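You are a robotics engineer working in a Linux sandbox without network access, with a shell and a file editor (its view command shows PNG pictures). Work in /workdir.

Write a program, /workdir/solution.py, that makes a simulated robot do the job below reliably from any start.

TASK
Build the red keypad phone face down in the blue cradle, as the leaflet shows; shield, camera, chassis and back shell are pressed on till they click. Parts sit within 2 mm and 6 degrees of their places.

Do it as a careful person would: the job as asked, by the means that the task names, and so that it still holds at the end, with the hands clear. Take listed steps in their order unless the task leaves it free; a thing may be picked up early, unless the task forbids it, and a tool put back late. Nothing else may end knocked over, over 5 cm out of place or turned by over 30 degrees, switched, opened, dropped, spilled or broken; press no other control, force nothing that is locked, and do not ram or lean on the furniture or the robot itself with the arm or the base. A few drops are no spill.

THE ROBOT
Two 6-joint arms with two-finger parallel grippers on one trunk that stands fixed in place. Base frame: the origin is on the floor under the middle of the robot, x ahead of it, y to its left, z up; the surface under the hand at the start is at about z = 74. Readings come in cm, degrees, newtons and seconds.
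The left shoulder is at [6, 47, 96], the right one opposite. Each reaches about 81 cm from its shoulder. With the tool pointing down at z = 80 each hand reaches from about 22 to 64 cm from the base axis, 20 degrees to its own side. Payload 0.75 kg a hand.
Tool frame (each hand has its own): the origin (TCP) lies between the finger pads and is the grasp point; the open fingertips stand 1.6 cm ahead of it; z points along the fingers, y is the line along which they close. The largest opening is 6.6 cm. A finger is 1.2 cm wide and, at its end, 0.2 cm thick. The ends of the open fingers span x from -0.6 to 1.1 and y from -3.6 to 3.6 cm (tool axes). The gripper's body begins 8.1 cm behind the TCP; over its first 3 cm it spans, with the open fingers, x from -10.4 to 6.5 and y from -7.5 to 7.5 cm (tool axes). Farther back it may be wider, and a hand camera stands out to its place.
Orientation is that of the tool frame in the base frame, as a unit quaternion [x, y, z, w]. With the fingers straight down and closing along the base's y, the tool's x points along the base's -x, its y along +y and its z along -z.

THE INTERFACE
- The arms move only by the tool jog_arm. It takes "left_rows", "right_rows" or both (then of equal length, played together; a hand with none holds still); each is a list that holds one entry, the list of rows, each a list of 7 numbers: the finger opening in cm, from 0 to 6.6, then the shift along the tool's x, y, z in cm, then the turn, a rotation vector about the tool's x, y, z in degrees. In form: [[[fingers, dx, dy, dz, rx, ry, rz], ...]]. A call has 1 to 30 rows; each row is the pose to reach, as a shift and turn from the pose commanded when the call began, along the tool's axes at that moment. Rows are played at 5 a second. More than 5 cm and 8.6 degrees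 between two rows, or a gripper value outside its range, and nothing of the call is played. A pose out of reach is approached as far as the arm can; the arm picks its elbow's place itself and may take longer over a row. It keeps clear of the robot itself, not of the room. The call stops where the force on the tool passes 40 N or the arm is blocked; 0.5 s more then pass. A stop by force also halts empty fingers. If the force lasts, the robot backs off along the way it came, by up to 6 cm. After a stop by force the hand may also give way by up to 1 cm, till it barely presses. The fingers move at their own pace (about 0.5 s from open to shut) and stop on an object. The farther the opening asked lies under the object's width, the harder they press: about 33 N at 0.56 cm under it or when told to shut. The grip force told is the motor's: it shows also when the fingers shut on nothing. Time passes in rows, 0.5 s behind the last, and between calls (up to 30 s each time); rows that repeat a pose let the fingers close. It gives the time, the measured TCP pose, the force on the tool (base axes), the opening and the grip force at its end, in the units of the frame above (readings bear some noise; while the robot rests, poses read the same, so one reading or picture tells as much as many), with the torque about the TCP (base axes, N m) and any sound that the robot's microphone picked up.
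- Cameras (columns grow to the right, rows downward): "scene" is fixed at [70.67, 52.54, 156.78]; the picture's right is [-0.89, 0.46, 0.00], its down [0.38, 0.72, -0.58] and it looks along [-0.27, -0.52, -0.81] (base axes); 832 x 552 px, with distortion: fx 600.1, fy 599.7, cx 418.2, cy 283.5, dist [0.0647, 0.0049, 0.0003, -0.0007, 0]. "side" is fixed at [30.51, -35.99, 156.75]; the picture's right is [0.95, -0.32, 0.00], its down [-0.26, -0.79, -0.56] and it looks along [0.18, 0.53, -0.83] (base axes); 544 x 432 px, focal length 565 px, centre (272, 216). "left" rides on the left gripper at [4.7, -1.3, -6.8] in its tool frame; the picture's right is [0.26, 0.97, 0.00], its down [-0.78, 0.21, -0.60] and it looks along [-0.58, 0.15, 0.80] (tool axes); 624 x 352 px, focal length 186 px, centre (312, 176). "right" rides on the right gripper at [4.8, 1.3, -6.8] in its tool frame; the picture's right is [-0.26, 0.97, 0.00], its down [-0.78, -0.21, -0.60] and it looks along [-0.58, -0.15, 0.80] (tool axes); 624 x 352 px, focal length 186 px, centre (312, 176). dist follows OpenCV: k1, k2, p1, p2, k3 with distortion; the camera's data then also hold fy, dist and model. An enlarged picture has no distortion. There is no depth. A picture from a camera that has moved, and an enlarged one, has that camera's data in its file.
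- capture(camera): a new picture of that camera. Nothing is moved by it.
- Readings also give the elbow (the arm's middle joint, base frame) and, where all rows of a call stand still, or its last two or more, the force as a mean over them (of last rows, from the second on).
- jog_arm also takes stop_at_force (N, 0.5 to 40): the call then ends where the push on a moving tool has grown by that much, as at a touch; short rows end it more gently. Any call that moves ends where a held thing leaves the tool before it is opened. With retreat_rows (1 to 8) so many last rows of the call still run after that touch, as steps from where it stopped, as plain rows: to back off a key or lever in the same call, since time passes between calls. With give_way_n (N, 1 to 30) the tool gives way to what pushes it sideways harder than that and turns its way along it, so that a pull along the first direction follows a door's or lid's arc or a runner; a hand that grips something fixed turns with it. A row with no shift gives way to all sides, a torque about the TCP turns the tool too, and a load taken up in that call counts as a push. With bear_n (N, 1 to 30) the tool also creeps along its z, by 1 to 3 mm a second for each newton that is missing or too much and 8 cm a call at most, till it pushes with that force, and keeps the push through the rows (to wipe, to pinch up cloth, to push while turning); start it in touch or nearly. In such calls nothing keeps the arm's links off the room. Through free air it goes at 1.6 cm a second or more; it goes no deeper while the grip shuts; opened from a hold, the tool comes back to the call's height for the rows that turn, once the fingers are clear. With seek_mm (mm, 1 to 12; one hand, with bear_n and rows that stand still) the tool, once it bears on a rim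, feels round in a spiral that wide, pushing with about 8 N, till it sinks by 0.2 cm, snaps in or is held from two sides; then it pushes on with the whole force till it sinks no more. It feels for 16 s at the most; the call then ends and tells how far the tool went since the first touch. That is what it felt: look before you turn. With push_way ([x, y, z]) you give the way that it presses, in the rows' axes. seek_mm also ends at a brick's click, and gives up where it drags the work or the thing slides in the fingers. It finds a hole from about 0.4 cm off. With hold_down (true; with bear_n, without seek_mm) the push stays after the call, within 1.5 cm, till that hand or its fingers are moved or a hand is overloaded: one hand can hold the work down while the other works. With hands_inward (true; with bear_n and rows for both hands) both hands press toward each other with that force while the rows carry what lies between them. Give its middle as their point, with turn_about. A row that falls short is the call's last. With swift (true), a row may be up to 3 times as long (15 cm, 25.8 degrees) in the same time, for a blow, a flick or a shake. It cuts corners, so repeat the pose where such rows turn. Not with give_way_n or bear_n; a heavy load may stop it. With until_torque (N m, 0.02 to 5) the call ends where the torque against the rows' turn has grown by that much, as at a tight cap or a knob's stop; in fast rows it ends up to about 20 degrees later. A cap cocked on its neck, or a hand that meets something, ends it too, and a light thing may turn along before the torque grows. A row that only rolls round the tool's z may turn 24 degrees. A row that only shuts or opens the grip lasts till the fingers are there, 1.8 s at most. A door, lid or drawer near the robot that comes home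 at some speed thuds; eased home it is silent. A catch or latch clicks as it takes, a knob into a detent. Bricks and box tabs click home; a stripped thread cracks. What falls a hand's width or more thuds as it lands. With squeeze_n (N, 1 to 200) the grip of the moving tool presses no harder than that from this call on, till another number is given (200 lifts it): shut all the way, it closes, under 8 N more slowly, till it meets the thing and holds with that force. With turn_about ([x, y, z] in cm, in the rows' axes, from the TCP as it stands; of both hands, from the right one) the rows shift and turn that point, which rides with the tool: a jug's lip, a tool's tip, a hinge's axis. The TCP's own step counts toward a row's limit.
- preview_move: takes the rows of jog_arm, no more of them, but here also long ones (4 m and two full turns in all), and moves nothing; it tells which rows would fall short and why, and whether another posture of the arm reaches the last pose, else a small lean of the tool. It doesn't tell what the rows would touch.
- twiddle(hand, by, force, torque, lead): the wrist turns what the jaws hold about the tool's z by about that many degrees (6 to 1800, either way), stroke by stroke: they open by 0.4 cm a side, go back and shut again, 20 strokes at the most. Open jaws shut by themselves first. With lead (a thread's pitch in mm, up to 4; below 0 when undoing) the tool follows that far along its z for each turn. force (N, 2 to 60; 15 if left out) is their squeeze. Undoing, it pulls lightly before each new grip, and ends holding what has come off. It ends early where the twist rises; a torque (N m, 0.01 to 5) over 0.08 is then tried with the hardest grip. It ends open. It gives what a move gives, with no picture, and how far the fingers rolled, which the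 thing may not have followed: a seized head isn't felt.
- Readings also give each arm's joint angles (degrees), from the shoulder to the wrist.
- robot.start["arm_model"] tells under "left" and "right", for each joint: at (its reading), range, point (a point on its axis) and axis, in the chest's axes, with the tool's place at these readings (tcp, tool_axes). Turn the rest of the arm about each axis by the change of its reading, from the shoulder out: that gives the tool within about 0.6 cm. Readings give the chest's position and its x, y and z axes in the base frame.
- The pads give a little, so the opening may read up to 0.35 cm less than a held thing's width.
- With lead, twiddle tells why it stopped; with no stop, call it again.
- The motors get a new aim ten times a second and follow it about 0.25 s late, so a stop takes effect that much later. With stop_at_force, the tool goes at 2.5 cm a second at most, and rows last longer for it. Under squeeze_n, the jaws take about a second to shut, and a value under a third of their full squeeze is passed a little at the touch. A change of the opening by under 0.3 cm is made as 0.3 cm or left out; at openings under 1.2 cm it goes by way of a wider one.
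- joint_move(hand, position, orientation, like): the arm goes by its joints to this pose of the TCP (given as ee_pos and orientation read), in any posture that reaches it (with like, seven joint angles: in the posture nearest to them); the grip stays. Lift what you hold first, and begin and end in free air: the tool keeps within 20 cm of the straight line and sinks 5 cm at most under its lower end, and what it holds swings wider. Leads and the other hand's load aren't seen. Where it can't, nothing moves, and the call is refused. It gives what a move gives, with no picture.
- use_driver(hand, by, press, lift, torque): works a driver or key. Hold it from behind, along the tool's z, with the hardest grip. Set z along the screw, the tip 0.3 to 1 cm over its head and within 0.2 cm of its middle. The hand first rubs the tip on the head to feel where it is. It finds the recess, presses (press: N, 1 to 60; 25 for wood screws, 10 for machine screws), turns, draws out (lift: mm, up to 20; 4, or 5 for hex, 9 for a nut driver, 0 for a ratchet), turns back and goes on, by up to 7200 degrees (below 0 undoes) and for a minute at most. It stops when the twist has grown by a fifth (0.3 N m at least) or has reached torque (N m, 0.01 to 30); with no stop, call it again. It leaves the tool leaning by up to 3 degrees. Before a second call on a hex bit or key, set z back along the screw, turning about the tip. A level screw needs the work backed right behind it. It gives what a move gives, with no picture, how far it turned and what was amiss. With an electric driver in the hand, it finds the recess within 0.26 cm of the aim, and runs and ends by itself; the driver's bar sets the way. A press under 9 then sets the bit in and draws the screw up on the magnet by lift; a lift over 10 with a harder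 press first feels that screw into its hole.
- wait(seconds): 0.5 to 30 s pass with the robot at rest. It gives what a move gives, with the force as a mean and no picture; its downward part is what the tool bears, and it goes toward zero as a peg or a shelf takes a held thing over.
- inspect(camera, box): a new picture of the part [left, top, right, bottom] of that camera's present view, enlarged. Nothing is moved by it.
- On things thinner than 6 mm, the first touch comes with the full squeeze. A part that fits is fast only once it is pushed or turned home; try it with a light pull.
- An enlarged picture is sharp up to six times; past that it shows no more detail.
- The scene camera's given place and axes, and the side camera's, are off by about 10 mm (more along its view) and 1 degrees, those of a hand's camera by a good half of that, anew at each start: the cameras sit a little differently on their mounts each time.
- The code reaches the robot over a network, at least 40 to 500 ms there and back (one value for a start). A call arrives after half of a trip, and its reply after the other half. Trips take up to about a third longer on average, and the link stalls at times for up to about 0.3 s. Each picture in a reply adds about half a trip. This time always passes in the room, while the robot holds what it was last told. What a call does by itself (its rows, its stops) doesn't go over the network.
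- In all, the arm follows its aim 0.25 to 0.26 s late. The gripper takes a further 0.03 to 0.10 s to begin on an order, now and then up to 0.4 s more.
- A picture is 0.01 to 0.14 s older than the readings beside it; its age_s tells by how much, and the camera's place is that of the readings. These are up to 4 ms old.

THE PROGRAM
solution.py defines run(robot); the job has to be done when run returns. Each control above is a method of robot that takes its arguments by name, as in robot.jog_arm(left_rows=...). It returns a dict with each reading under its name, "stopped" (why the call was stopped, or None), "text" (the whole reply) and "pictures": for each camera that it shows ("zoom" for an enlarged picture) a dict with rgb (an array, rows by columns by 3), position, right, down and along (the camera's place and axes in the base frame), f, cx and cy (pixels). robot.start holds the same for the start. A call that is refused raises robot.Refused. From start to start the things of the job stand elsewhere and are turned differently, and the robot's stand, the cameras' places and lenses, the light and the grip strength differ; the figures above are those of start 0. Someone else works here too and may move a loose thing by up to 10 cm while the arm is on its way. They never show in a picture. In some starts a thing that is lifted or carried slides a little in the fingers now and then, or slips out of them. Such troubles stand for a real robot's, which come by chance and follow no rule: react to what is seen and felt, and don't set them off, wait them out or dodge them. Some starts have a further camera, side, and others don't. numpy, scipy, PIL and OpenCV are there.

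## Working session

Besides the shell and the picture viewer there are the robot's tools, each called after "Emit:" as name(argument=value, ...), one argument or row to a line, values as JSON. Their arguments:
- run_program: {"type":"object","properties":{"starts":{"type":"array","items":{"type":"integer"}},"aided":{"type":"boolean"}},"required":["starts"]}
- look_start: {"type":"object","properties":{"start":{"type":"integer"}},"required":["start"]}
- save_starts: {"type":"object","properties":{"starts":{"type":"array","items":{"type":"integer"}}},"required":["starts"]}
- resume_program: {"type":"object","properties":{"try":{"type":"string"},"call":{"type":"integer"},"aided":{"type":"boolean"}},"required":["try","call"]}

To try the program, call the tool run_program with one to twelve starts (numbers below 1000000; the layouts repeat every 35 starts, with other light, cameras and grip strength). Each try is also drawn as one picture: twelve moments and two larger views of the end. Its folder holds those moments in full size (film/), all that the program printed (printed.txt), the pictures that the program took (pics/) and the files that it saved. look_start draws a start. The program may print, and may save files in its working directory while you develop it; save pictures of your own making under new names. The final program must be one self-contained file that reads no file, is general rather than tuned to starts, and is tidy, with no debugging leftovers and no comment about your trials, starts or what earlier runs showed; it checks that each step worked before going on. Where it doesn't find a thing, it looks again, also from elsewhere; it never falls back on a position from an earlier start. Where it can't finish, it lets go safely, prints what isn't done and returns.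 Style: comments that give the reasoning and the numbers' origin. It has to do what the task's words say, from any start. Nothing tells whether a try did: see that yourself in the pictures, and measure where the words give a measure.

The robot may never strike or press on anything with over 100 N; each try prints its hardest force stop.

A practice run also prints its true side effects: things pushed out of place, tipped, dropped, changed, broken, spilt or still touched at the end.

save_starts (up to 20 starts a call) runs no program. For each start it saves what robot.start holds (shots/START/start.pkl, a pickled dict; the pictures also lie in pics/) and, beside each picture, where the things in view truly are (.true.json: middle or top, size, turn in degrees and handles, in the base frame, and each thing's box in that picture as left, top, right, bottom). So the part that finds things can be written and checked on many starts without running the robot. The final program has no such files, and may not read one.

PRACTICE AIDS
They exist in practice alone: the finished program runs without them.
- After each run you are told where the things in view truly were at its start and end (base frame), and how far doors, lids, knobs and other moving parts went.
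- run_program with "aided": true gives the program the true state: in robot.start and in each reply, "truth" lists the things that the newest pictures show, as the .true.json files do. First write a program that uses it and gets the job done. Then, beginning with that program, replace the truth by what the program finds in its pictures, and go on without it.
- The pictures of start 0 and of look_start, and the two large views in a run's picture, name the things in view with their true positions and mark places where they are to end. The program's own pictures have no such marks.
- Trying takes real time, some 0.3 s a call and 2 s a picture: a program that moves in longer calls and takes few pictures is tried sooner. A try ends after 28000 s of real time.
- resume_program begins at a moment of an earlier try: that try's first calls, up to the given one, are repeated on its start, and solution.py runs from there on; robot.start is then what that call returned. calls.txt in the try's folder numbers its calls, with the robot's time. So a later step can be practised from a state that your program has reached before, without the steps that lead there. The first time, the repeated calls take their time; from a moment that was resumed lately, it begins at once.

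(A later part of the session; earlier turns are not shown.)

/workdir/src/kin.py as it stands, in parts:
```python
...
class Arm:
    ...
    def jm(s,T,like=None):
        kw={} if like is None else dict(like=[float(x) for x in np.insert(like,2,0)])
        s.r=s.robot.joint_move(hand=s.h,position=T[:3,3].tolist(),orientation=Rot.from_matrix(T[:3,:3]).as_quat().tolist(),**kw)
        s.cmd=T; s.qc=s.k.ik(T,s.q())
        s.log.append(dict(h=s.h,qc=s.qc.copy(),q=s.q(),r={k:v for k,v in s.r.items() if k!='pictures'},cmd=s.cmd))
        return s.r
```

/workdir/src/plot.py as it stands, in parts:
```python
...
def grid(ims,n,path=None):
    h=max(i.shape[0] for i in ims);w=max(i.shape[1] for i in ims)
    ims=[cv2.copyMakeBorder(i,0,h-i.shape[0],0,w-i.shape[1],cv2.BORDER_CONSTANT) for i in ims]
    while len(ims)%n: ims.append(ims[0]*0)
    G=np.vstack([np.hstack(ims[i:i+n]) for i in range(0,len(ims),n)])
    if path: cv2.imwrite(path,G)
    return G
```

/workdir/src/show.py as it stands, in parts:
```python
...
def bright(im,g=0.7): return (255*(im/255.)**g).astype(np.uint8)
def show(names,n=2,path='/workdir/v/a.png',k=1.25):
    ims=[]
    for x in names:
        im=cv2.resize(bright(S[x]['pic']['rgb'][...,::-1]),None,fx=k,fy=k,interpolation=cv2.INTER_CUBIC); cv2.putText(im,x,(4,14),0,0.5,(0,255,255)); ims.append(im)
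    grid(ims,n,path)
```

View /workdir/v/a.png

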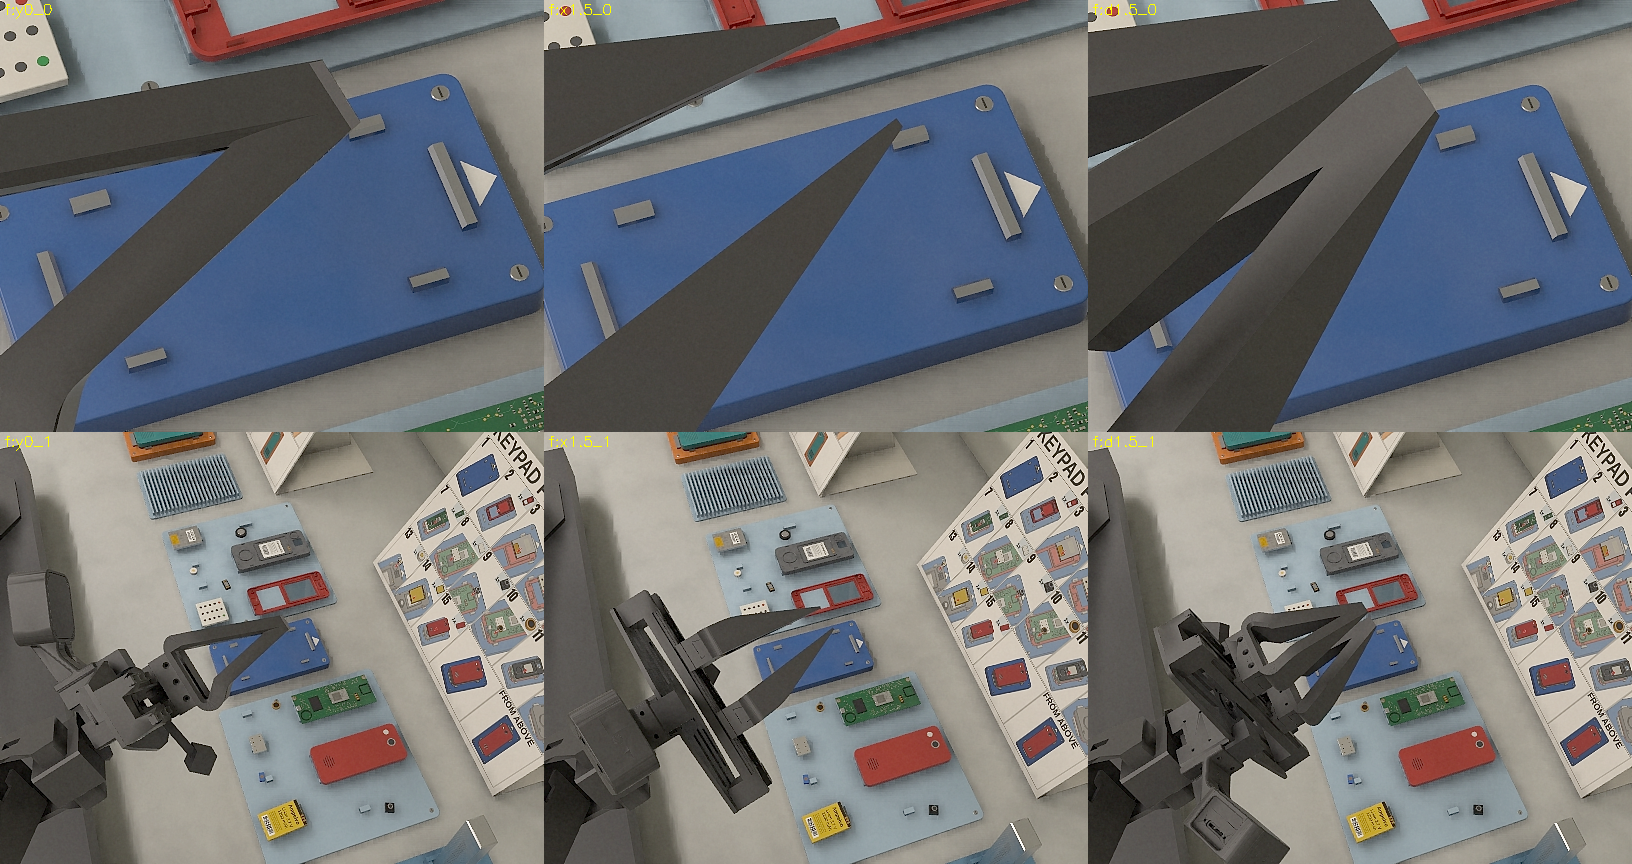

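View /workdir/v/b.png

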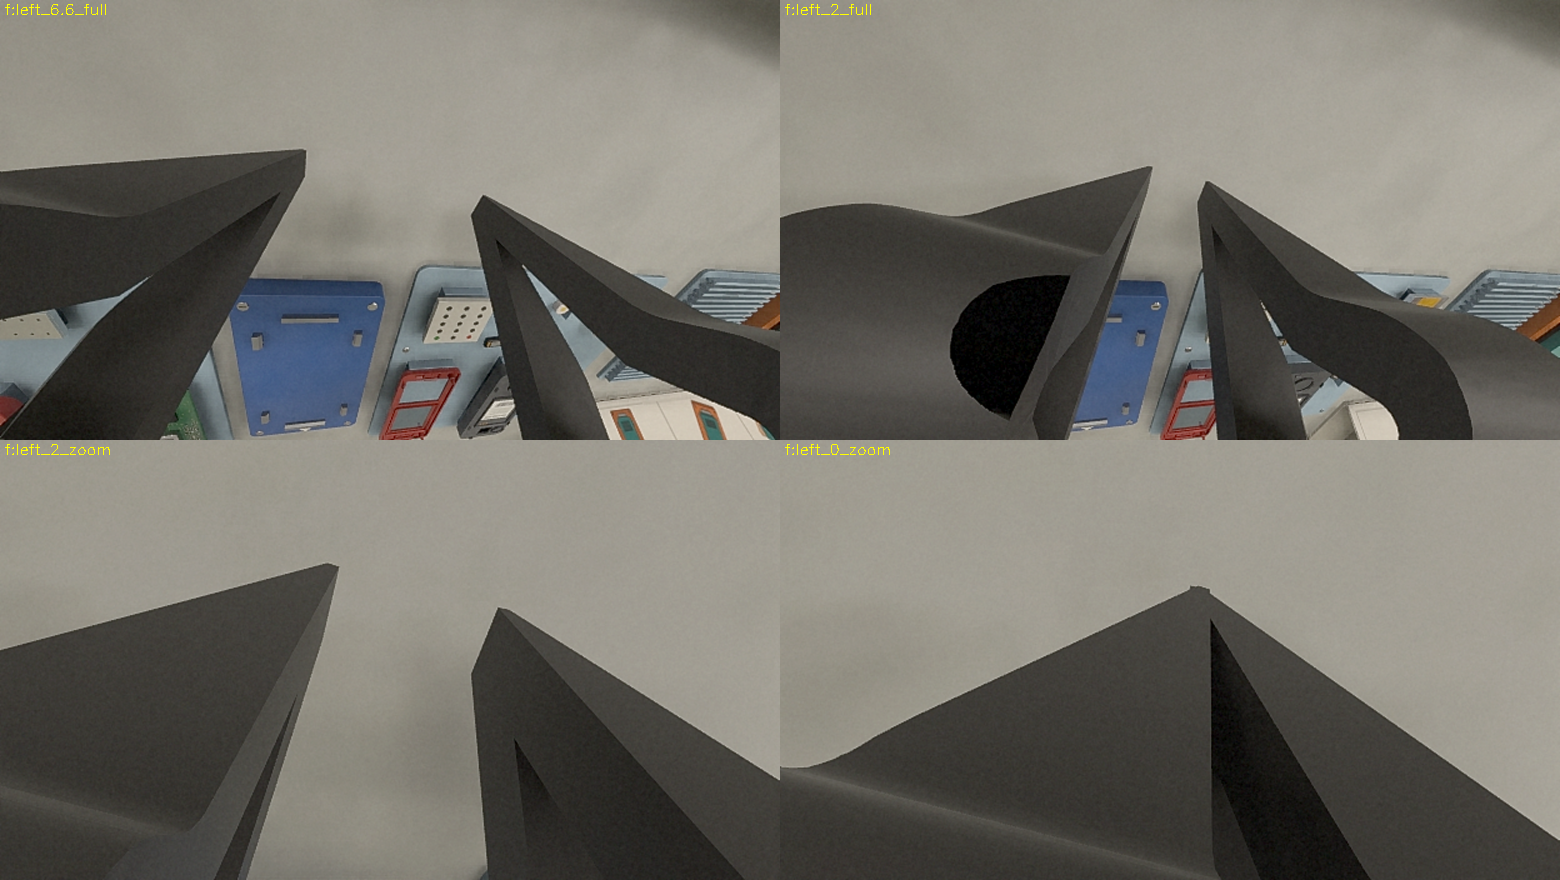

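```bash
cd /workdir; df -h /workdir | tail -1; cat > src/a_geometry.py <<'E'
import time

import cv2
import numpy as np
from scipy.spatial.transform import Rotation

# ---------------------------------------------------------------- geometry

UP = np.array([0.0, 0.0, 1.0])
ROUND = np.random.default_rng(0)


def pose(turn=None, place=(0, 0, 0)):
    """A rigid transform as a 4 x 4 matrix."""
    T = np.eye(4)
    if turn is not None:
        T[:3, :3] = turn
    T[:3, 3] = place
    return T


def shift(*place):
    return pose(None, np.ravel(place))


def inverse(T):
    return pose(T[:3, :3].T, -T[:3, :3].T @ T[:3, 3])


def carry(T, points):
    return np.asarray(points, float) @ T[:3, :3].T + T[:3, 3]


def turn(*vector):
    """The rotation matrix of a rotation vector in degrees."""
    return cv2.Rodrigues(np.radians(np.ravel(vector).astype(float)))[0]


def turn_vector(R):
    return Rotation.from_matrix(R).as_rotvec(degrees=True)


def nudged(T, step, about=None):
    """T shifted by step[:3] and turned by step[3:] about a point (its origin if none), in outer axes."""
    about = T[:3, 3] if about is None else about
    R = turn(step[3:])
    return pose(R @ T[:3, :3], about + R @ (T[:3, 3] - about) + step[:3])


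def difference(T, base):
    """The step that nudges base into T."""
    return np.r_[T[:3, 3] - base[:3, 3], turn_vector(T[:3, :3] @ base[:3, :3].T)]


def length(v):
    return np.linalg.norm(v, axis=-1)


def unit(v):
    v = np.asarray(v, float)
    return v / np.maximum(length(v), 1e-12)[..., None]


def angle(a, b):
    return np.degrees(np.arccos(np.clip(np.sum(unit(a) * unit(b), -1), -1, 1)))


def heading(T):
    return np.degrees(np.arctan2(T[1, 0] - T[0, 1], T[0, 0] + T[1, 1]))


def tilt(T):
    return angle(T[:3, 2], UP)


def wrapped(degrees, period=360):
    return (degrees + period / 2) % period - period / 2


class Solid:
    """A convex body between two polygons with matching corners (anticlockwise seen from above)."""

    def __init__(self, low, high, paint, flat=False, trust=1.0):
        low, high = np.asarray(low, float), np.asarray(high, float)
        n = len(low)
        self.paint, self.flat, self.trust = paint, flat, trust
        self.corners = np.vstack([low, high])
        self.middle = self.corners.mean(0)
        self.radius = length(self.corners - self.middle).max()
        ring = np.arange(n)
        after, before = (ring + 1) % n, (ring - 1) % n
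        sides = unit(np.cross(high[after] - low, high - low[after]))
        ends = [unit(np.cross(p - p.mean(0), p[after] - p.mean(0)).sum(0)) for p in (low, high)]
        self.normals = np.vstack([sides, *ends])
        spots = np.vstack([(low + high[after]) / 2, low.mean(0), high.mean(0)])
        self.normals *= np.sign(np.sum(self.normals * (spots - self.middle), 1))[:, None]
        self.offsets = (self.corners @ self.normals.T).max(0)
        # An edge is two corners and its two faces; a flat marking has only its upper outline.
        self.edges = np.c_[ring + n, after + n, ring, np.full(n, n + 1)]
        if not flat:
            self.edges = np.vstack([self.edges, np.c_[ring, after, ring, np.full(n, n)],
                                    np.c_[ring, ring + n, ring, before]])

    def pierce(self, origin, rays):
        """For rays from one point: how far each goes till it enters (inf if it misses), and through which face."""
        rate = rays @ self.normals.T
        with np.errstate(divide="ignore", invalid="ignore"):
            reach = (self.offsets - self.normals @ origin) / rate
        entries = np.where(rate < 0, reach, -np.inf)
        face = entries.argmax(1)
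        entry = entries[np.arange(len(rays)), face]
        leave = np.where(rate >= 0, reach, np.inf).min(1)
        return np.where((entry < leave) & (entry > 0), entry, np.inf), face

    def clearance(self, points):
        """How far the points lie outside (negative inside); somewhat too little near corners."""
        return (points @ self.normals.T - self.offsets).max(-1)


def oblong(x, y, long, wide, corner=0.0):
    """The outline of a rectangle with its middle at x, y and, if wanted, round corners."""
    outline = []
    for k, (sx, sy) in enumerate(((1, 1), (-1, 1), (-1, -1), (1, -1))):
        for a in np.radians(90 * k + (np.linspace(0, 90, 6) if corner else np.zeros(1))):
            outline.append([x + sx * (long / 2 - corner) + corner * np.cos(a),
                            y + sy * (wide / 2 - corner) + corner * np.sin(a)])
    return np.array(outline)


def circle(x, y, across):
    a = np.arange(20) * np.pi / 10
    # Corners 0.8 % beyond the circle put the polygon's sides on it on average.
    return np.c_[x + across * 0.504 * np.cos(a), y + across * 0.504 * np.sin(a)]


def prism(outline, bottom, top, paint, upper=None, **more):
    upper = outline if upper is None else upper
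    return Solid(np.c_[outline, np.full(len(outline), bottom)], np.c_[upper, np.full(len(upper), top)], paint, **more)


def marking(outline, height, paint, **more):
    return prism(outline, height, height + 0.003, paint, flat=True, **more)


class Thing:
    """Solids that move together; pose is in the frame of the scene, which is the cradle's."""

    def __init__(self, name, solids, at=None):
        self.name, self.solids = name, solids
        self.pose = np.eye(4) if at is None else at
        self.corners = np.vstack([s.corners for s in solids])
        self.low, self.high = self.corners.min(0), self.corners.max(0)
        self.middle, self.size = (self.low + self.high) / 2, self.high - self.low
        self.middles = np.array([s.middle for s in solids])
        self.radii = np.array([s.radius for s in solids])
        self.ends = np.vstack([s.corners[s.edges[:, :2]] for s in solids])
        self.edge_normals = np.vstack([s.normals[s.edges[:, 2:]] for s in solids])
        self.edge_solid = np.concatenate([np.full(len(s.edges), k) for k, s in enumerate(solids)])
        # Facets of a round wall meet at 18 degrees: such edges show only as the outline.
        self.smooth = np.sum(self.edge_normals[:, 0] * self.edge_normals[:, 1], 1) > 0.9

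    def centre(self):
        return carry(self.pose, self.middle)
E
cat > src/c_vision.py <<'E'
from a_geometry import *
from b_models import *

# ------------------------------------------------------------------ vision


def tones(rgb):
    """Log colours as (brightness, two tints). Exposure and colour cast only add a constant to them,
    and shade changes mainly the first; the tints, which are steadier, count 2.5 times."""
    mix = np.array([[1 / 3, 1 / 3, 1 / 3], [1.25, 0, -1.25], [-0.72, 1.44, -0.72]], np.float32)
    return np.log(np.asarray(rgb, np.float32) + 12) @ mix.T


PAINT_NAMES = list(PAINTS)
PAINT_TONES = tones([PAINTS[name][0] for name in PAINT_NAMES])
PAINT_SLACK = np.array([PAINTS[name][1] for name in PAINT_NAMES])


def shaded(paints, normals):
    """Expected tones of painted faces: the light comes from above, so walls look about 0.7 as bright."""
    expected = PAINT_TONES[paints].copy()
    expected[..., 0] += 0.35 * (np.clip(normals[..., 2], -0.5, 1) - 1)
    return expected


class Picture:
    def __init__(self, shot):
        self.rgb = shot["rgb"]
        self.f, self.centre = shot["f"], np.array([shot["cx"], shot["cy"]]) - 0.5
        self.size = np.array(self.rgb.shape[1::-1])
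        axes = Rotation.from_matrix(np.c_[shot["right"], shot["down"], shot["along"]]).as_matrix()
        self.read_pose = pose(axes, shot["position"])
        self.soft = cv2.GaussianBlur(self.rgb.astype(np.float32), (0, 0), 0.7)

    def pixels(self, points):
        """Where points, given in the camera's frame, show."""
        return self.centre + self.f * points[..., :2] / np.maximum(points[..., 2:], 1e-3)

    def rays(self, pixels):
        return np.c_[(pixels - self.centre) / self.f, np.ones(len(pixels))]

    def inside(self, pixels, border=0):
        return np.all((pixels >= border) & (pixels <= self.size - 1 - border), -1)

    def colours(self, pixels):
        pixels = pixels.astype(np.float32)
        return cv2.remap(self.soft, pixels[..., 0], pixels[..., 1], cv2.INTER_LINEAR, borderMode=cv2.BORDER_REPLICATE)


class Hits:
    """What rays from the camera meet first: depth, thing, solid, paint and the face's normal."""

    def __init__(self, things, camera, rays):
        n = len(rays)
        self.depth, self.normal = np.full(n, np.inf), np.tile(UP, (n, 1))
        self.thing, self.solid = np.full(n, -1), np.full(n, -1)
        self.paint = np.full(n, PAINT_NAMES.index("table"))
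        directions = unit(rays)
        for k, thing in enumerate(things):
            view = inverse(thing.pose) @ camera
            eye, R = view[:3, 3], view[:3, :3]
            middles = (thing.middles - eye) @ R
            # A ray can only hit a solid whose bounding sphere it meets.
            near = (directions @ middles.T) ** 2 >= np.sum(middles ** 2, 1) - thing.radii ** 2
            for j in np.flatnonzero(near.any(0)):
                solid, which = thing.solids[j], np.flatnonzero(near[:, j])
                depth, face = solid.pierce(eye, rays[which] @ R.T)
                first = depth < self.depth[which]
                which = which[first]
                self.depth[which], self.thing[which], self.solid[which] = depth[first], k, j
                self.paint[which] = PAINT_NAMES.index(solid.paint)
                self.normal[which] = solid.normals[face[first]] @ thing.pose[:3, :3].T
        self.tones = shaded(self.paint, self.normal)


class Edges:
    """Points on the edges that a picture should show, each with the colour step expected across it."""

    def __init__(self, picture, camera, things, used, spacing=6.0, most=500):
        self.picture = picture
        found = [self._spread(things[k], k, camera, spacing, most) for k in used]
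        self.thing, self.edge, self.solid, self.along, self.point, self.way = map(np.concatenate, zip(*found))
        self.project(camera, things)
        n = len(self.thing)
        sides = np.vstack([self.pixel + side * self.across for side in (-1.3, 1.3, -3.0, 3.0)])
        hits = Hits(things, camera, picture.rays(sides))
        depth, tone = hits.depth.reshape(4, n), hits.tones.reshape(4, n, 3)
        own = ((hits.thing.reshape(4, n) == self.thing) & (hits.solid.reshape(4, n) == self.solid))[:2]
        margin = 0.05 + 6 * self.seen[:, 2] / picture.f
        in_view = own.any(0) & (depth[:2].min(0) > self.seen[:, 2] - margin)
        self.step = tone[1] - tone[0]
        self.slack = PAINT_SLACK[hits.paint].reshape(4, n)[:2].max(0)
        # Next to another edge the step is smeared: there it counts less.
        crowded = length(tone[2] - tone[0]) + length(tone[3] - tone[1])
        trust = np.array([things[k].solids[j].trust for k, j in zip(self.thing, self.solid)])
        self.weight = trust * np.clip(length(self.step), 0, 1) * np.where(crowded > 0.5 * length(self.step), 0.3, 1)
        self.keep(in_view & (length(self.step) > 0.2) & (trust > 0))

    def _spread(self, thing, k, camera, spacing, most):
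        picture, view = self.picture, inverse(camera) @ thing.pose
        ends = carry(view, thing.ends)
        facing = np.einsum("efi,ei->ef", thing.edge_normals @ view[:3, :3].T, ends[:, 0]) < 0
        shown = np.where(thing.smooth, facing[:, 0] != facing[:, 1], facing.any(1))
        # Cut each edge to the picture's four borders.
        lo, hi = (4 - picture.centre) / picture.f, (picture.size - 5 - picture.centre) / picture.f
        inward = ends @ np.array([[1, 0, -lo[0]], [-1, 0, hi[0]], [0, 1, -lo[1]], [0, -1, hi[1]]]).T
        a, b = inward[:, 0], inward[:, 1]
        cut = a / np.where(a == b, 1e-9, a - b)
        first, last = np.where(a < 0, cut, 0).max(1), np.where(b < 0, cut, 1).min(1)
        shown &= (first < last) & ~((a < 0) & (b < 0)).any(1)
        span = ends[:, 1] - ends[:, 0]
        pixels = length(picture.pixels(ends[:, 0] + last[:, None] * span)
                        - picture.pixels(ends[:, 0] + first[:, None] * span)) * shown
        total = np.cumsum(pixels)
        # Small things get closer points, so that their short edges have some.
        spacing = max(min(spacing, max(total[-1] / 120, 2.0)), total[-1] / most)
        marks = np.arange(spacing / 2, total[-1], spacing)
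        edge = np.searchsorted(total, marks)
        along = last[edge] - (last - first)[edge] * (total[edge] - marks) / pixels[edge]
        way = thing.ends[edge, 1] - thing.ends[edge, 0]
        return np.full(len(edge), k), edge, thing.edge_solid[edge], along, \
            thing.ends[edge, 0] + along[:, None] * way, unit(way)

    def keep(self, which):
        for name, value in vars(self).items():
            if isinstance(value, np.ndarray):
                setattr(self, name, value[which])

    def project(self, camera, things):
        poses = np.array([thing.pose for thing in things])[self.thing]
        self.world = np.einsum("nij,nj->ni", poses[:, :3, :3], self.point) + poses[:, :3, 3]
        self.seen = carry(inverse(camera), self.world)
        self.pixel = self.picture.pixels(self.seen)
        way = np.einsum("nij,nj->ni", poses[:, :3, :3], self.way) @ camera[:3, :3]
        tangent = unit(self.picture.pixels(self.seen + 0.01 * way) - self.pixel)
        self.across = np.c_[tangent[:, 1], -tangent[:, 0]]
        # Pixels that the edge moves across itself for 1 cm of the point's motion along each scene axis.
        depth = self.seen[:, 2:]
        gain = np.c_[self.across, -np.sum(self.across * self.seen[:, :2], 1, keepdims=True) / depth]
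        self.gain = (gain * self.picture.f / depth) @ camera[:3, :3].T

    def leverage(self, about):
        """Pixels across for a nudge (cm and degrees) of the points about a place."""
        return np.c_[self.gain, np.cross(self.world - about, self.gain) * np.pi / 180]

    def likeness(self, step):
        """1 where a colour step is the expected one, 0 where it is absent or another one."""
        expected = np.broadcast_to(self.step[:, None], step.shape).copy()
        slack = self.slack[:, None]
        expected[..., 0] = np.clip(step[..., 0], expected[..., 0] - slack, expected[..., 0] + slack)
        power = np.maximum(np.sum(expected ** 2, -1), 0.04)
        share = np.sum(step * expected, -1) / power
        aside = np.sum((step - share[..., None] * expected) ** 2, -1) / power
        return np.clip(1.8 * share, 0, 1) * np.clip(2.6 - share, 0.15, 1) * np.exp(-3 * aside)

    def search(self, reach):
        """Candidates for each edge within reach pixels: their offsets and how well they match."""
        offsets = np.arange(-reach - 2, reach + 3)
        line = self.pixel[:, None] + offsets[:, None] * self.across[:, None]
        tangent = np.c_[-self.across[:, 1], self.across[:, 0]][:, None]
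        colour = sum(self.picture.colours(line + t * tangent) for t in (-1.2, 0, 1.2)) / 3
        tone = tones(colour)
        match = self.likeness(tone[:, 4:] - tone[:, :-4])
        slope = length(colour[:, 2:] - colour[:, :-2])
        before, here, after = slope[:, :-2], slope[:, 1:-1], slope[:, 2:]
        peak = (here >= before) & (here > after) & self.picture.inside(line[:, 2:-2], 2)
        fine = np.clip((after - before) / (2 * np.maximum(2 * here - before - after, 1e-3)), -0.5, 0.5)
        match = match * peak * np.clip(here / 8, 0, 1)
        best = np.argsort(-match, 1)[:, :4]
        return np.take_along_axis(offsets[2:-2] + fine, best, 1), np.take_along_axis(match, best, 1)
E
cat > src/b_models.py <<'E'
from a_geometry import *
PAINTS = {
 "table": ((150,150,148),0.3), "mat": ((128,150,165),0.3), "blue": ((45,70,135),0.3), "red": ((140,35,32),0.3),
 "green": ((30,90,45),0.3), "grey": ((72,72,74),0.3), "black": ((28,28,30),0.45), "finger": ((38,38,38),0.5),
 "white": ((200,198,190),0.3), "yellow": ((195,170,25),0.3), "gold": ((175,130,35),0.35), "steel": ((150,150,150),0.7),
 "glass": ((65,82,90),0.4), "guide": ((105,108,112),0.5), "key": ((55,55,55),0.4)}
E
cat > src/boot.py <<'E'
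# dev: bundle adjustment helpers
from c_vision import *
np.set_printoptions(precision=3,suppress=True,linewidth=200)
def overlay(pic,E,off=None,w=None,k=1.5):
    im=cv2.resize((255*(pic.rgb[...,::-1]/255.)**0.7).astype(np.uint8),None,fx=k,fy=k,interpolation=cv2.INTER_CUBIC)
    for i,p in enumerate(E.pixel):
        c=(0,255,0) if w is None or w[i]>0.5 else (255,0,255)
        cv2.circle(im,tuple(int(16*((x+0.5)*k-0.5)) for x in p),16,c,-1,cv2.LINE_AA,4)
    return im
def coarse(pic,cam,things,used,sig,rounds=7,n=700):
    about=cam[:3,3]
    E=Edges(pic,cam,things,used,spacing=8,most=150); R=45
    off,m=E.search(R); 
    offsets=np.arange(-R-2,R+3); line=E.pixel[:,None]+offsets[:,None]*E.across[:,None]
    t=tones(pic.colours(line)); prof=(E.likeness(t[:,4:]-t[:,:-4])*E.weight[:,None]).astype(np.float32)
    J=-E.leverage(about); mu=np.zeros(6); C=np.diag(np.array(sig,float)**2)
    for r in range(rounds):
        s=max(0.8,0.4*np.sqrt(np.mean(np.sum((J@C)*J,1))))
        P=cv2.GaussianBlur(prof,(int(s*3)*2+1,1),s)
        X=ROUND.multivariate_normal(mu,C,n); idx=np.clip(np.rint(X@J.T).astype(int)+R,0,2*R)
        sc=P[np.arange(len(J)),idx].sum(1); b=X[np.argsort(-sc)[:n//12]]; mu=b.mean(0); C=np.cov(b.T)*1.3+1e-9*np.eye(6)
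    return nudged(cam,mu,about)
def assign(off,m,pred,s):
    w=m*np.exp(-0.5*((off-pred[:,None])/s)**2); tot=w.sum(1)
    return (w*off).sum(1)/np.maximum(tot,1e-9),tot/(tot+0.15)
def fitcam(pics,cam,things,used,reach=(12,6,3)):
    for R in reach:
        Es=[Edges(p,cam,things,used) for p in pics]; about=cam[:3,3]
        J=np.vstack([-E.leverage(about) for E in Es]); S=[E.search(R) for E in Es]
        off=np.vstack([s[0] for s in S]); m=np.vstack([s[1] for s in S]); W=np.concatenate([E.weight for E in Es]); d=np.zeros(6)
        for s in np.geomspace(R/2,0.9,6):
            t,w=assign(off,m,J@d,s); ww=w*W
            d=np.linalg.solve((J*ww[:,None]).T@J+np.diag([1,1,1,.1,.1,.1]),J.T@(ww*t))
        cam=nudged(cam,d,about)
    return cam,(ww.sum()/W.sum(),np.sqrt(np.sum(ww*(t-J@d)**2)/ww.sum()))
def rectify(pic,cam,x0,x1,y0,y1,z,ppc):
    # picture up = +x, left = +y
    X=x1-(np.arange(int((x1-x0)*ppc))+.5)/ppc; Y=y1-(np.arange(int((y1-y0)*ppc))+.5)/ppc
    P=np.stack([*np.meshgrid(X,Y,indexing='ij'),np.full((len(X),len(Y)),z)],-1)
    px=pic.pixels(carry(inverse(cam),P)).astype(np.float32)
    return cv2.remap((255*(pic.rgb[...,::-1]/255.)**0.7).astype(np.uint8),px[...,0],px[...,1],cv2.INTER_CUBIC),pic.inside(px,2)
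def ruled(im,x0,x1,y0,y1,ppc,step=1):
    im=im.copy()
    for x in np.arange(np.ceil(x0/step)*step,x1,step):
        v=int((x1-x)*ppc); cv2.putText(im,f'{x:g}',(0,v+4),0,0.4,(0,255,255))
        for y in np.arange(np.ceil(y0/step)*step,y1,step):
            cv2.drawMarker(im,(int((y1-y)*ppc),v),(0,255,255),cv2.MARKER_CROSS,5)
    for y in np.arange(np.ceil(y0/step)*step,y1,step): cv2.putText(im,f'{y:g}',(int((y1-y)*ppc)-8,12),0,0.4,(0,255,255))
    return im
E
cd src; cat > /tmp/t.py <<'E'
import sys; sys.path.insert(0,'/workdir/src')
from boot import *; from show import S; from plot import grid
import pickle
def B(n,x,y,l,w,h,paint,r=0,z0=0): return Thing(n,[prism(oblong(0,0,l,w,r),z0,h,paint)],shift(x,y,75.1))
# frame: base frame shifted so that cradle y=0
L=[B('housing',53,10,12.4,5.4,.4,'red',.7),B('chassis',53,19,12.4,5.4,.95,'grey',.7),B('display',40.3,26.5,5,4,.4,'steel'),B('keypad',40.5,10,4.2,4.4,.6,'white',z0=.3),
   B('board',53,-10,11.4,4.7,.12,'green'),B('shell',53,-19,12.4,5.4,.8,'red',.7),B('battery',40.5,-24.2,5.4,3.6,.6,'yellow'),Thing('mat',[prism(oblong(47,0,30,70),74,74.4,'mat',trust=0)])]
ims=[];cams={}
for k in ['l:cradle_0_full','l:housing_0_full','l:lamp_0_full','l:chassis_0_full','r:cradle_0_full','r:board_0_full','r:mic_0_full','r:shell_0_full']:
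    p=Picture(S[k]['pic']); c0=shift(0,-12 if k[0]=='l' else 3,0)@p.read_pose; t=time.time()
    c=coarse(p,c0,L,range(7),[.6,.6,.6,2.5,2.5,2.5]); t1=time.time(); c,q=fitcam([p],c,L,range(7))
    print(k,difference(c,c0),q,t1-t,time.time()-t1); ims.append(overlay(p,Edges(p,c,L,range(7)),k=1)); cams[k]=c
grid(ims,2,'/workdir/v/a.png'); pickle.dump(cams,open('/tmp/cams.pkl','wb'))
E
python3 /tmp/t.py
```

```text
/dev/vda        252G  2.0G   80G   3% /
l:cradle_0_full [ 1.44  -2.566  0.068  3.182 -6.092 -4.402] (np.float64(0.27215457707025925), np.float64(0.7843376212403839)) 0.06955814361572266 0.017588376998901367
l:housing_0_full [-1.013 -1.285  0.06  -2.489 -5.333 -4.775] (np.float64(0.3110869437152495), np.float64(0.7140159271271868)) 0.055765390396118164 0.019768476486206055
l:lamp_0_full [-0.174 -2.121 -0.633 -0.305 -1.518 -7.539] (np.float64(0.6109663543720618), np.float64(0.7504810342665461)) 0.03503584861755371 0.01909947395324707
l:chassis_0_full [-0.278 -2.462 -0.325  2.022 -1.954 -5.779] (np.float64(0.5128887356747482), np.float64(0.808850855607066)) 0.039804697036743164 0.01694631576538086
r:cradle_0_full [ 0.801  0.116  1.808 -2.364 -0.48   0.462] (np.float64(0.4040024948783727), np.float64(0.6148160870904479)) 0.05053591728210449 0.02010202407836914
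r:board_0_full [ 0.956  0.079  1.734 -2.297  0.253  0.816] (np.float64(0.40669325490256303), np.float64(0.4952550788728121)) 0.04928231239318848 0.0189971923828125
r:mic_0_full [ 0.89   0.12   1.795 -2.183 -0.411  1.059] (np.float64(0.6304044977949779), np.float64(0.5171443928004515)) 0.029104232788085938 0.014174222946166992
r:shell_0_full [ 0.866  0.111  1.697 -2.261  0.086  1.007] (np.float64(0.6015361418702373), np.float64(0.4973790485170814)) 0.03277087211608887 0.015038490295410156
```

View /workdir/v/a.png

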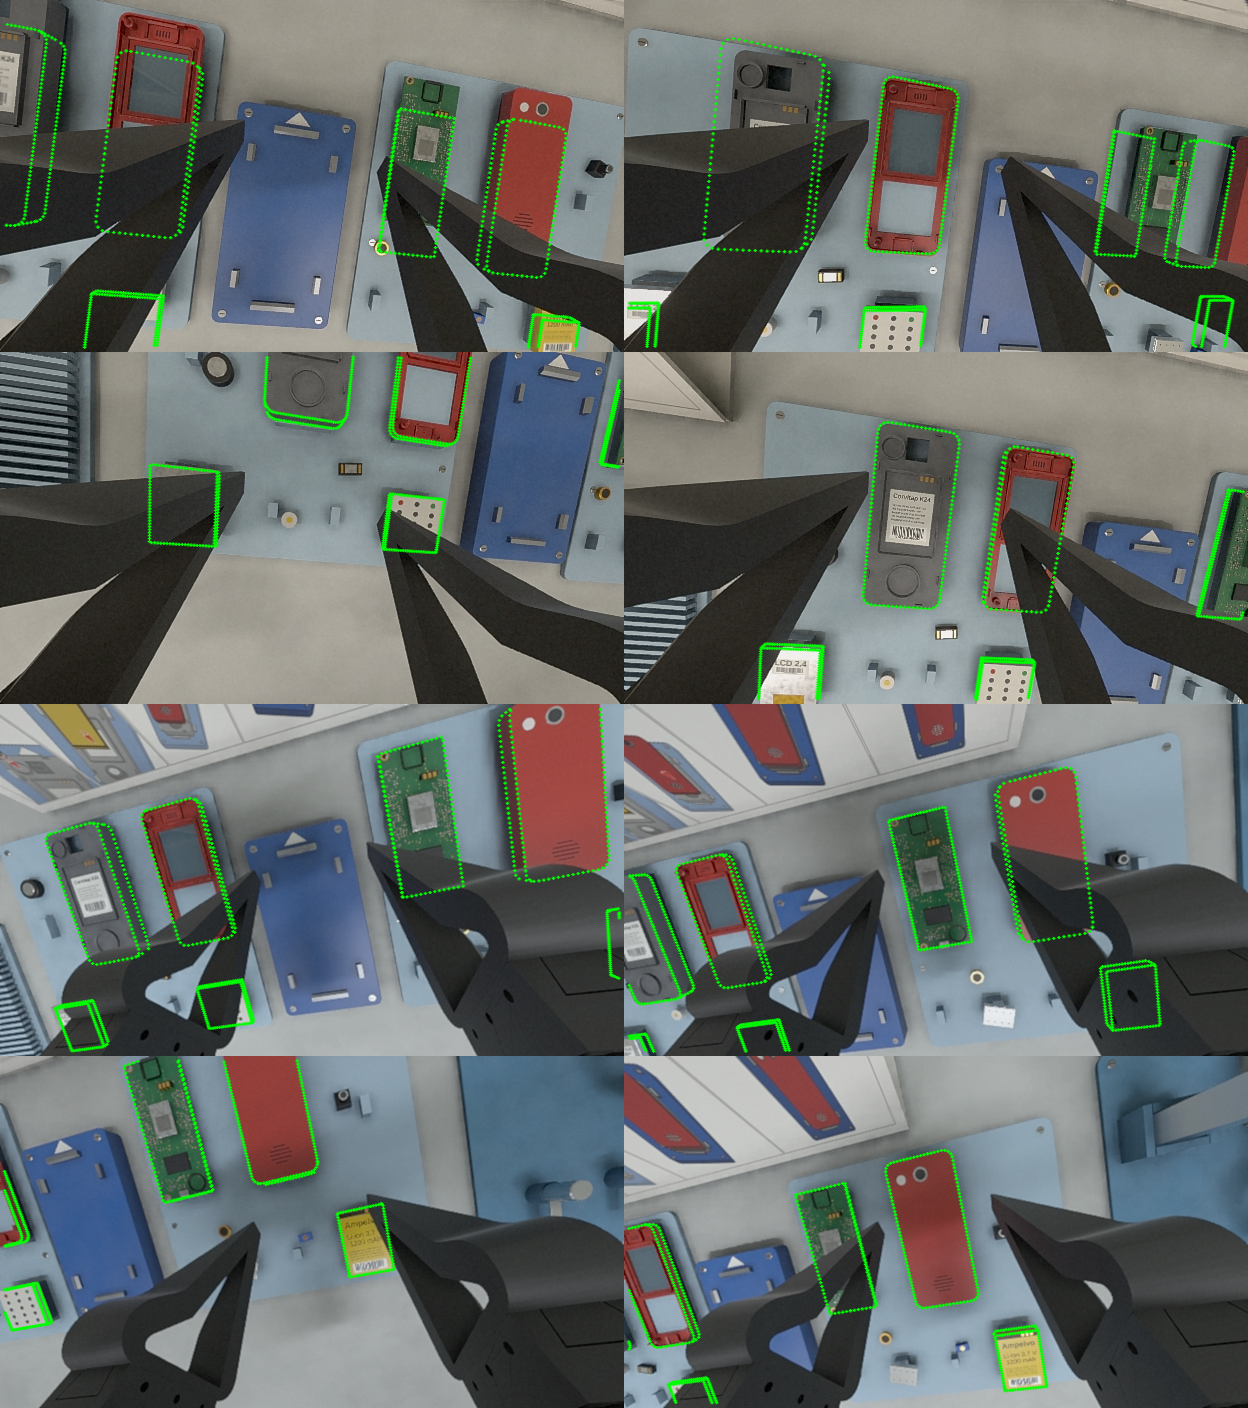

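```bash
cd /workdir && ls -la . src data v runs | head -120
```

```text
.:
total 44
drwxr-xr-x  9 agent agent 4096 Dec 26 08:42 .
drwxr-xr-x 22 root  root  4096 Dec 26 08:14 ..
drwxr-xr-x  2 agent agent 4096 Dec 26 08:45 data
drwxr-xr-x  2 agent agent 4096 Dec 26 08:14 pics
drwxr-xr-x 15 agent agent 4096 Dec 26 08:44 runs
drwxr-xr-x 37 agent agent 4096 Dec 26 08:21 shots
-rw-r--r--  1 agent agent 1677 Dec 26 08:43 solution.py
drwxr-xr-x  3 agent agent 4096 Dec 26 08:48 src
drwxr-xr-x  3 agent agent 4096 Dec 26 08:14 start0
drwxr-xr-x  2 agent agent 4096 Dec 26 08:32 v

data:
total 120368
drwxr-xr-x 2 agent agent     4096 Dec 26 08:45 .
drwxr-xr-x 9 agent agent     4096 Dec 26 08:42 ..
-rw-r--r-- 1 agent agent 24294127 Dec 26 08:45 model_f.pkl
-rw-r--r-- 1 agent agent 49468111 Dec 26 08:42 model_l.pkl
-rw-r--r-- 1 agent agent 49468058 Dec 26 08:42 model_r.pkl

runs:
total 60
drwxr-xr-x 15 agent agent 4096 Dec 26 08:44 .
drwxr-xr-x  9 agent agent 4096 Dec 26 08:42 ..
drwxr-xr-x  4 agent agent 4096 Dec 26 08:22 003_start0
drwxr-xr-x  4 agent agent 4096 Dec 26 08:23 004_start3
drwxr-xr-x  4 agent agent 4096 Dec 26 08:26 005_start0
drwxr-xr-x  4 agent agent 4096 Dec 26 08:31 006_start0
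drwxr-xr-x  4 agent agent 4096 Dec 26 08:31 006_start2
drwxr-xr-x  4 agent agent 4096 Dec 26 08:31 006_start4
drwxr-xr-x  4 agent agent 4096 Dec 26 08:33 007_start0
drwxr-xr-x  4 agent agent 4096 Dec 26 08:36 008_start0
drwxr-xr-x  4 agent agent 4096 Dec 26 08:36 008_start2
drwxr-xr-x  4 agent agent 4096 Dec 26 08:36 008_start4
drwxr-xr-x  4 agent agent 4096 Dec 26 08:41 009_start0
drwxr-xr-x  4 agent agent 4096 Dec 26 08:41 009_start1
drwxr-xr-x  4 agent agent 4096 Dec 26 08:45 010_start0

src:
total 52
drwxr-xr-x 3 agent agent 4096 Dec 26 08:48 .
drwxr-xr-x 9 agent agent 4096 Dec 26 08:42 ..
drwxr-xr-x 2 agent agent 4096 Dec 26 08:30 __pycache__
-rw-r--r-- 1 agent agent 6119 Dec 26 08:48 a_geometry.py
-rw-r--r-- 1 agent agent  461 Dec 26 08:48 b_models.py
-rw-r--r-- 1 agent agent 2953 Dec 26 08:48 boot.py
-rw-r--r-- 1 agent agent 9289 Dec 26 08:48 c_vision.py
-rw-r--r-- 1 agent agent 3641 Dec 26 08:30 kin.py
-rw-r--r-- 1 agent agent 1534 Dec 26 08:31 plot.py
-rw-r--r-- 1 agent agent  497 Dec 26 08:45 show.py

v:
total 20492
drwxr-xr-x 2 agent agent    4096 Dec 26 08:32 .
drwxr-xr-x 9 agent agent    4096 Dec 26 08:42 ..
-rw-r--r-- 1 agent agent 2625777 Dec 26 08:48 a.png
-rw-r--r-- 1 agent agent 1569363 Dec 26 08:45 b.png
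-rw-r--r-- 1 agent agent 5093212 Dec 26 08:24 leaf.png
-rw-r--r-- 1 agent agent 2319814 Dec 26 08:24 leaf_a.png
-rw-r--r-- 1 agent agent 2573131 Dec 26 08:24 leaf_b.png
-rw-r--r-- 1 agent agent 2303572 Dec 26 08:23 m0.png
-rw-r--r-- 1 agent agent 2352055 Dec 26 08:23 m1.png
-rw-r--r-- 1 agent agent 2115120 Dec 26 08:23 m2.png
```

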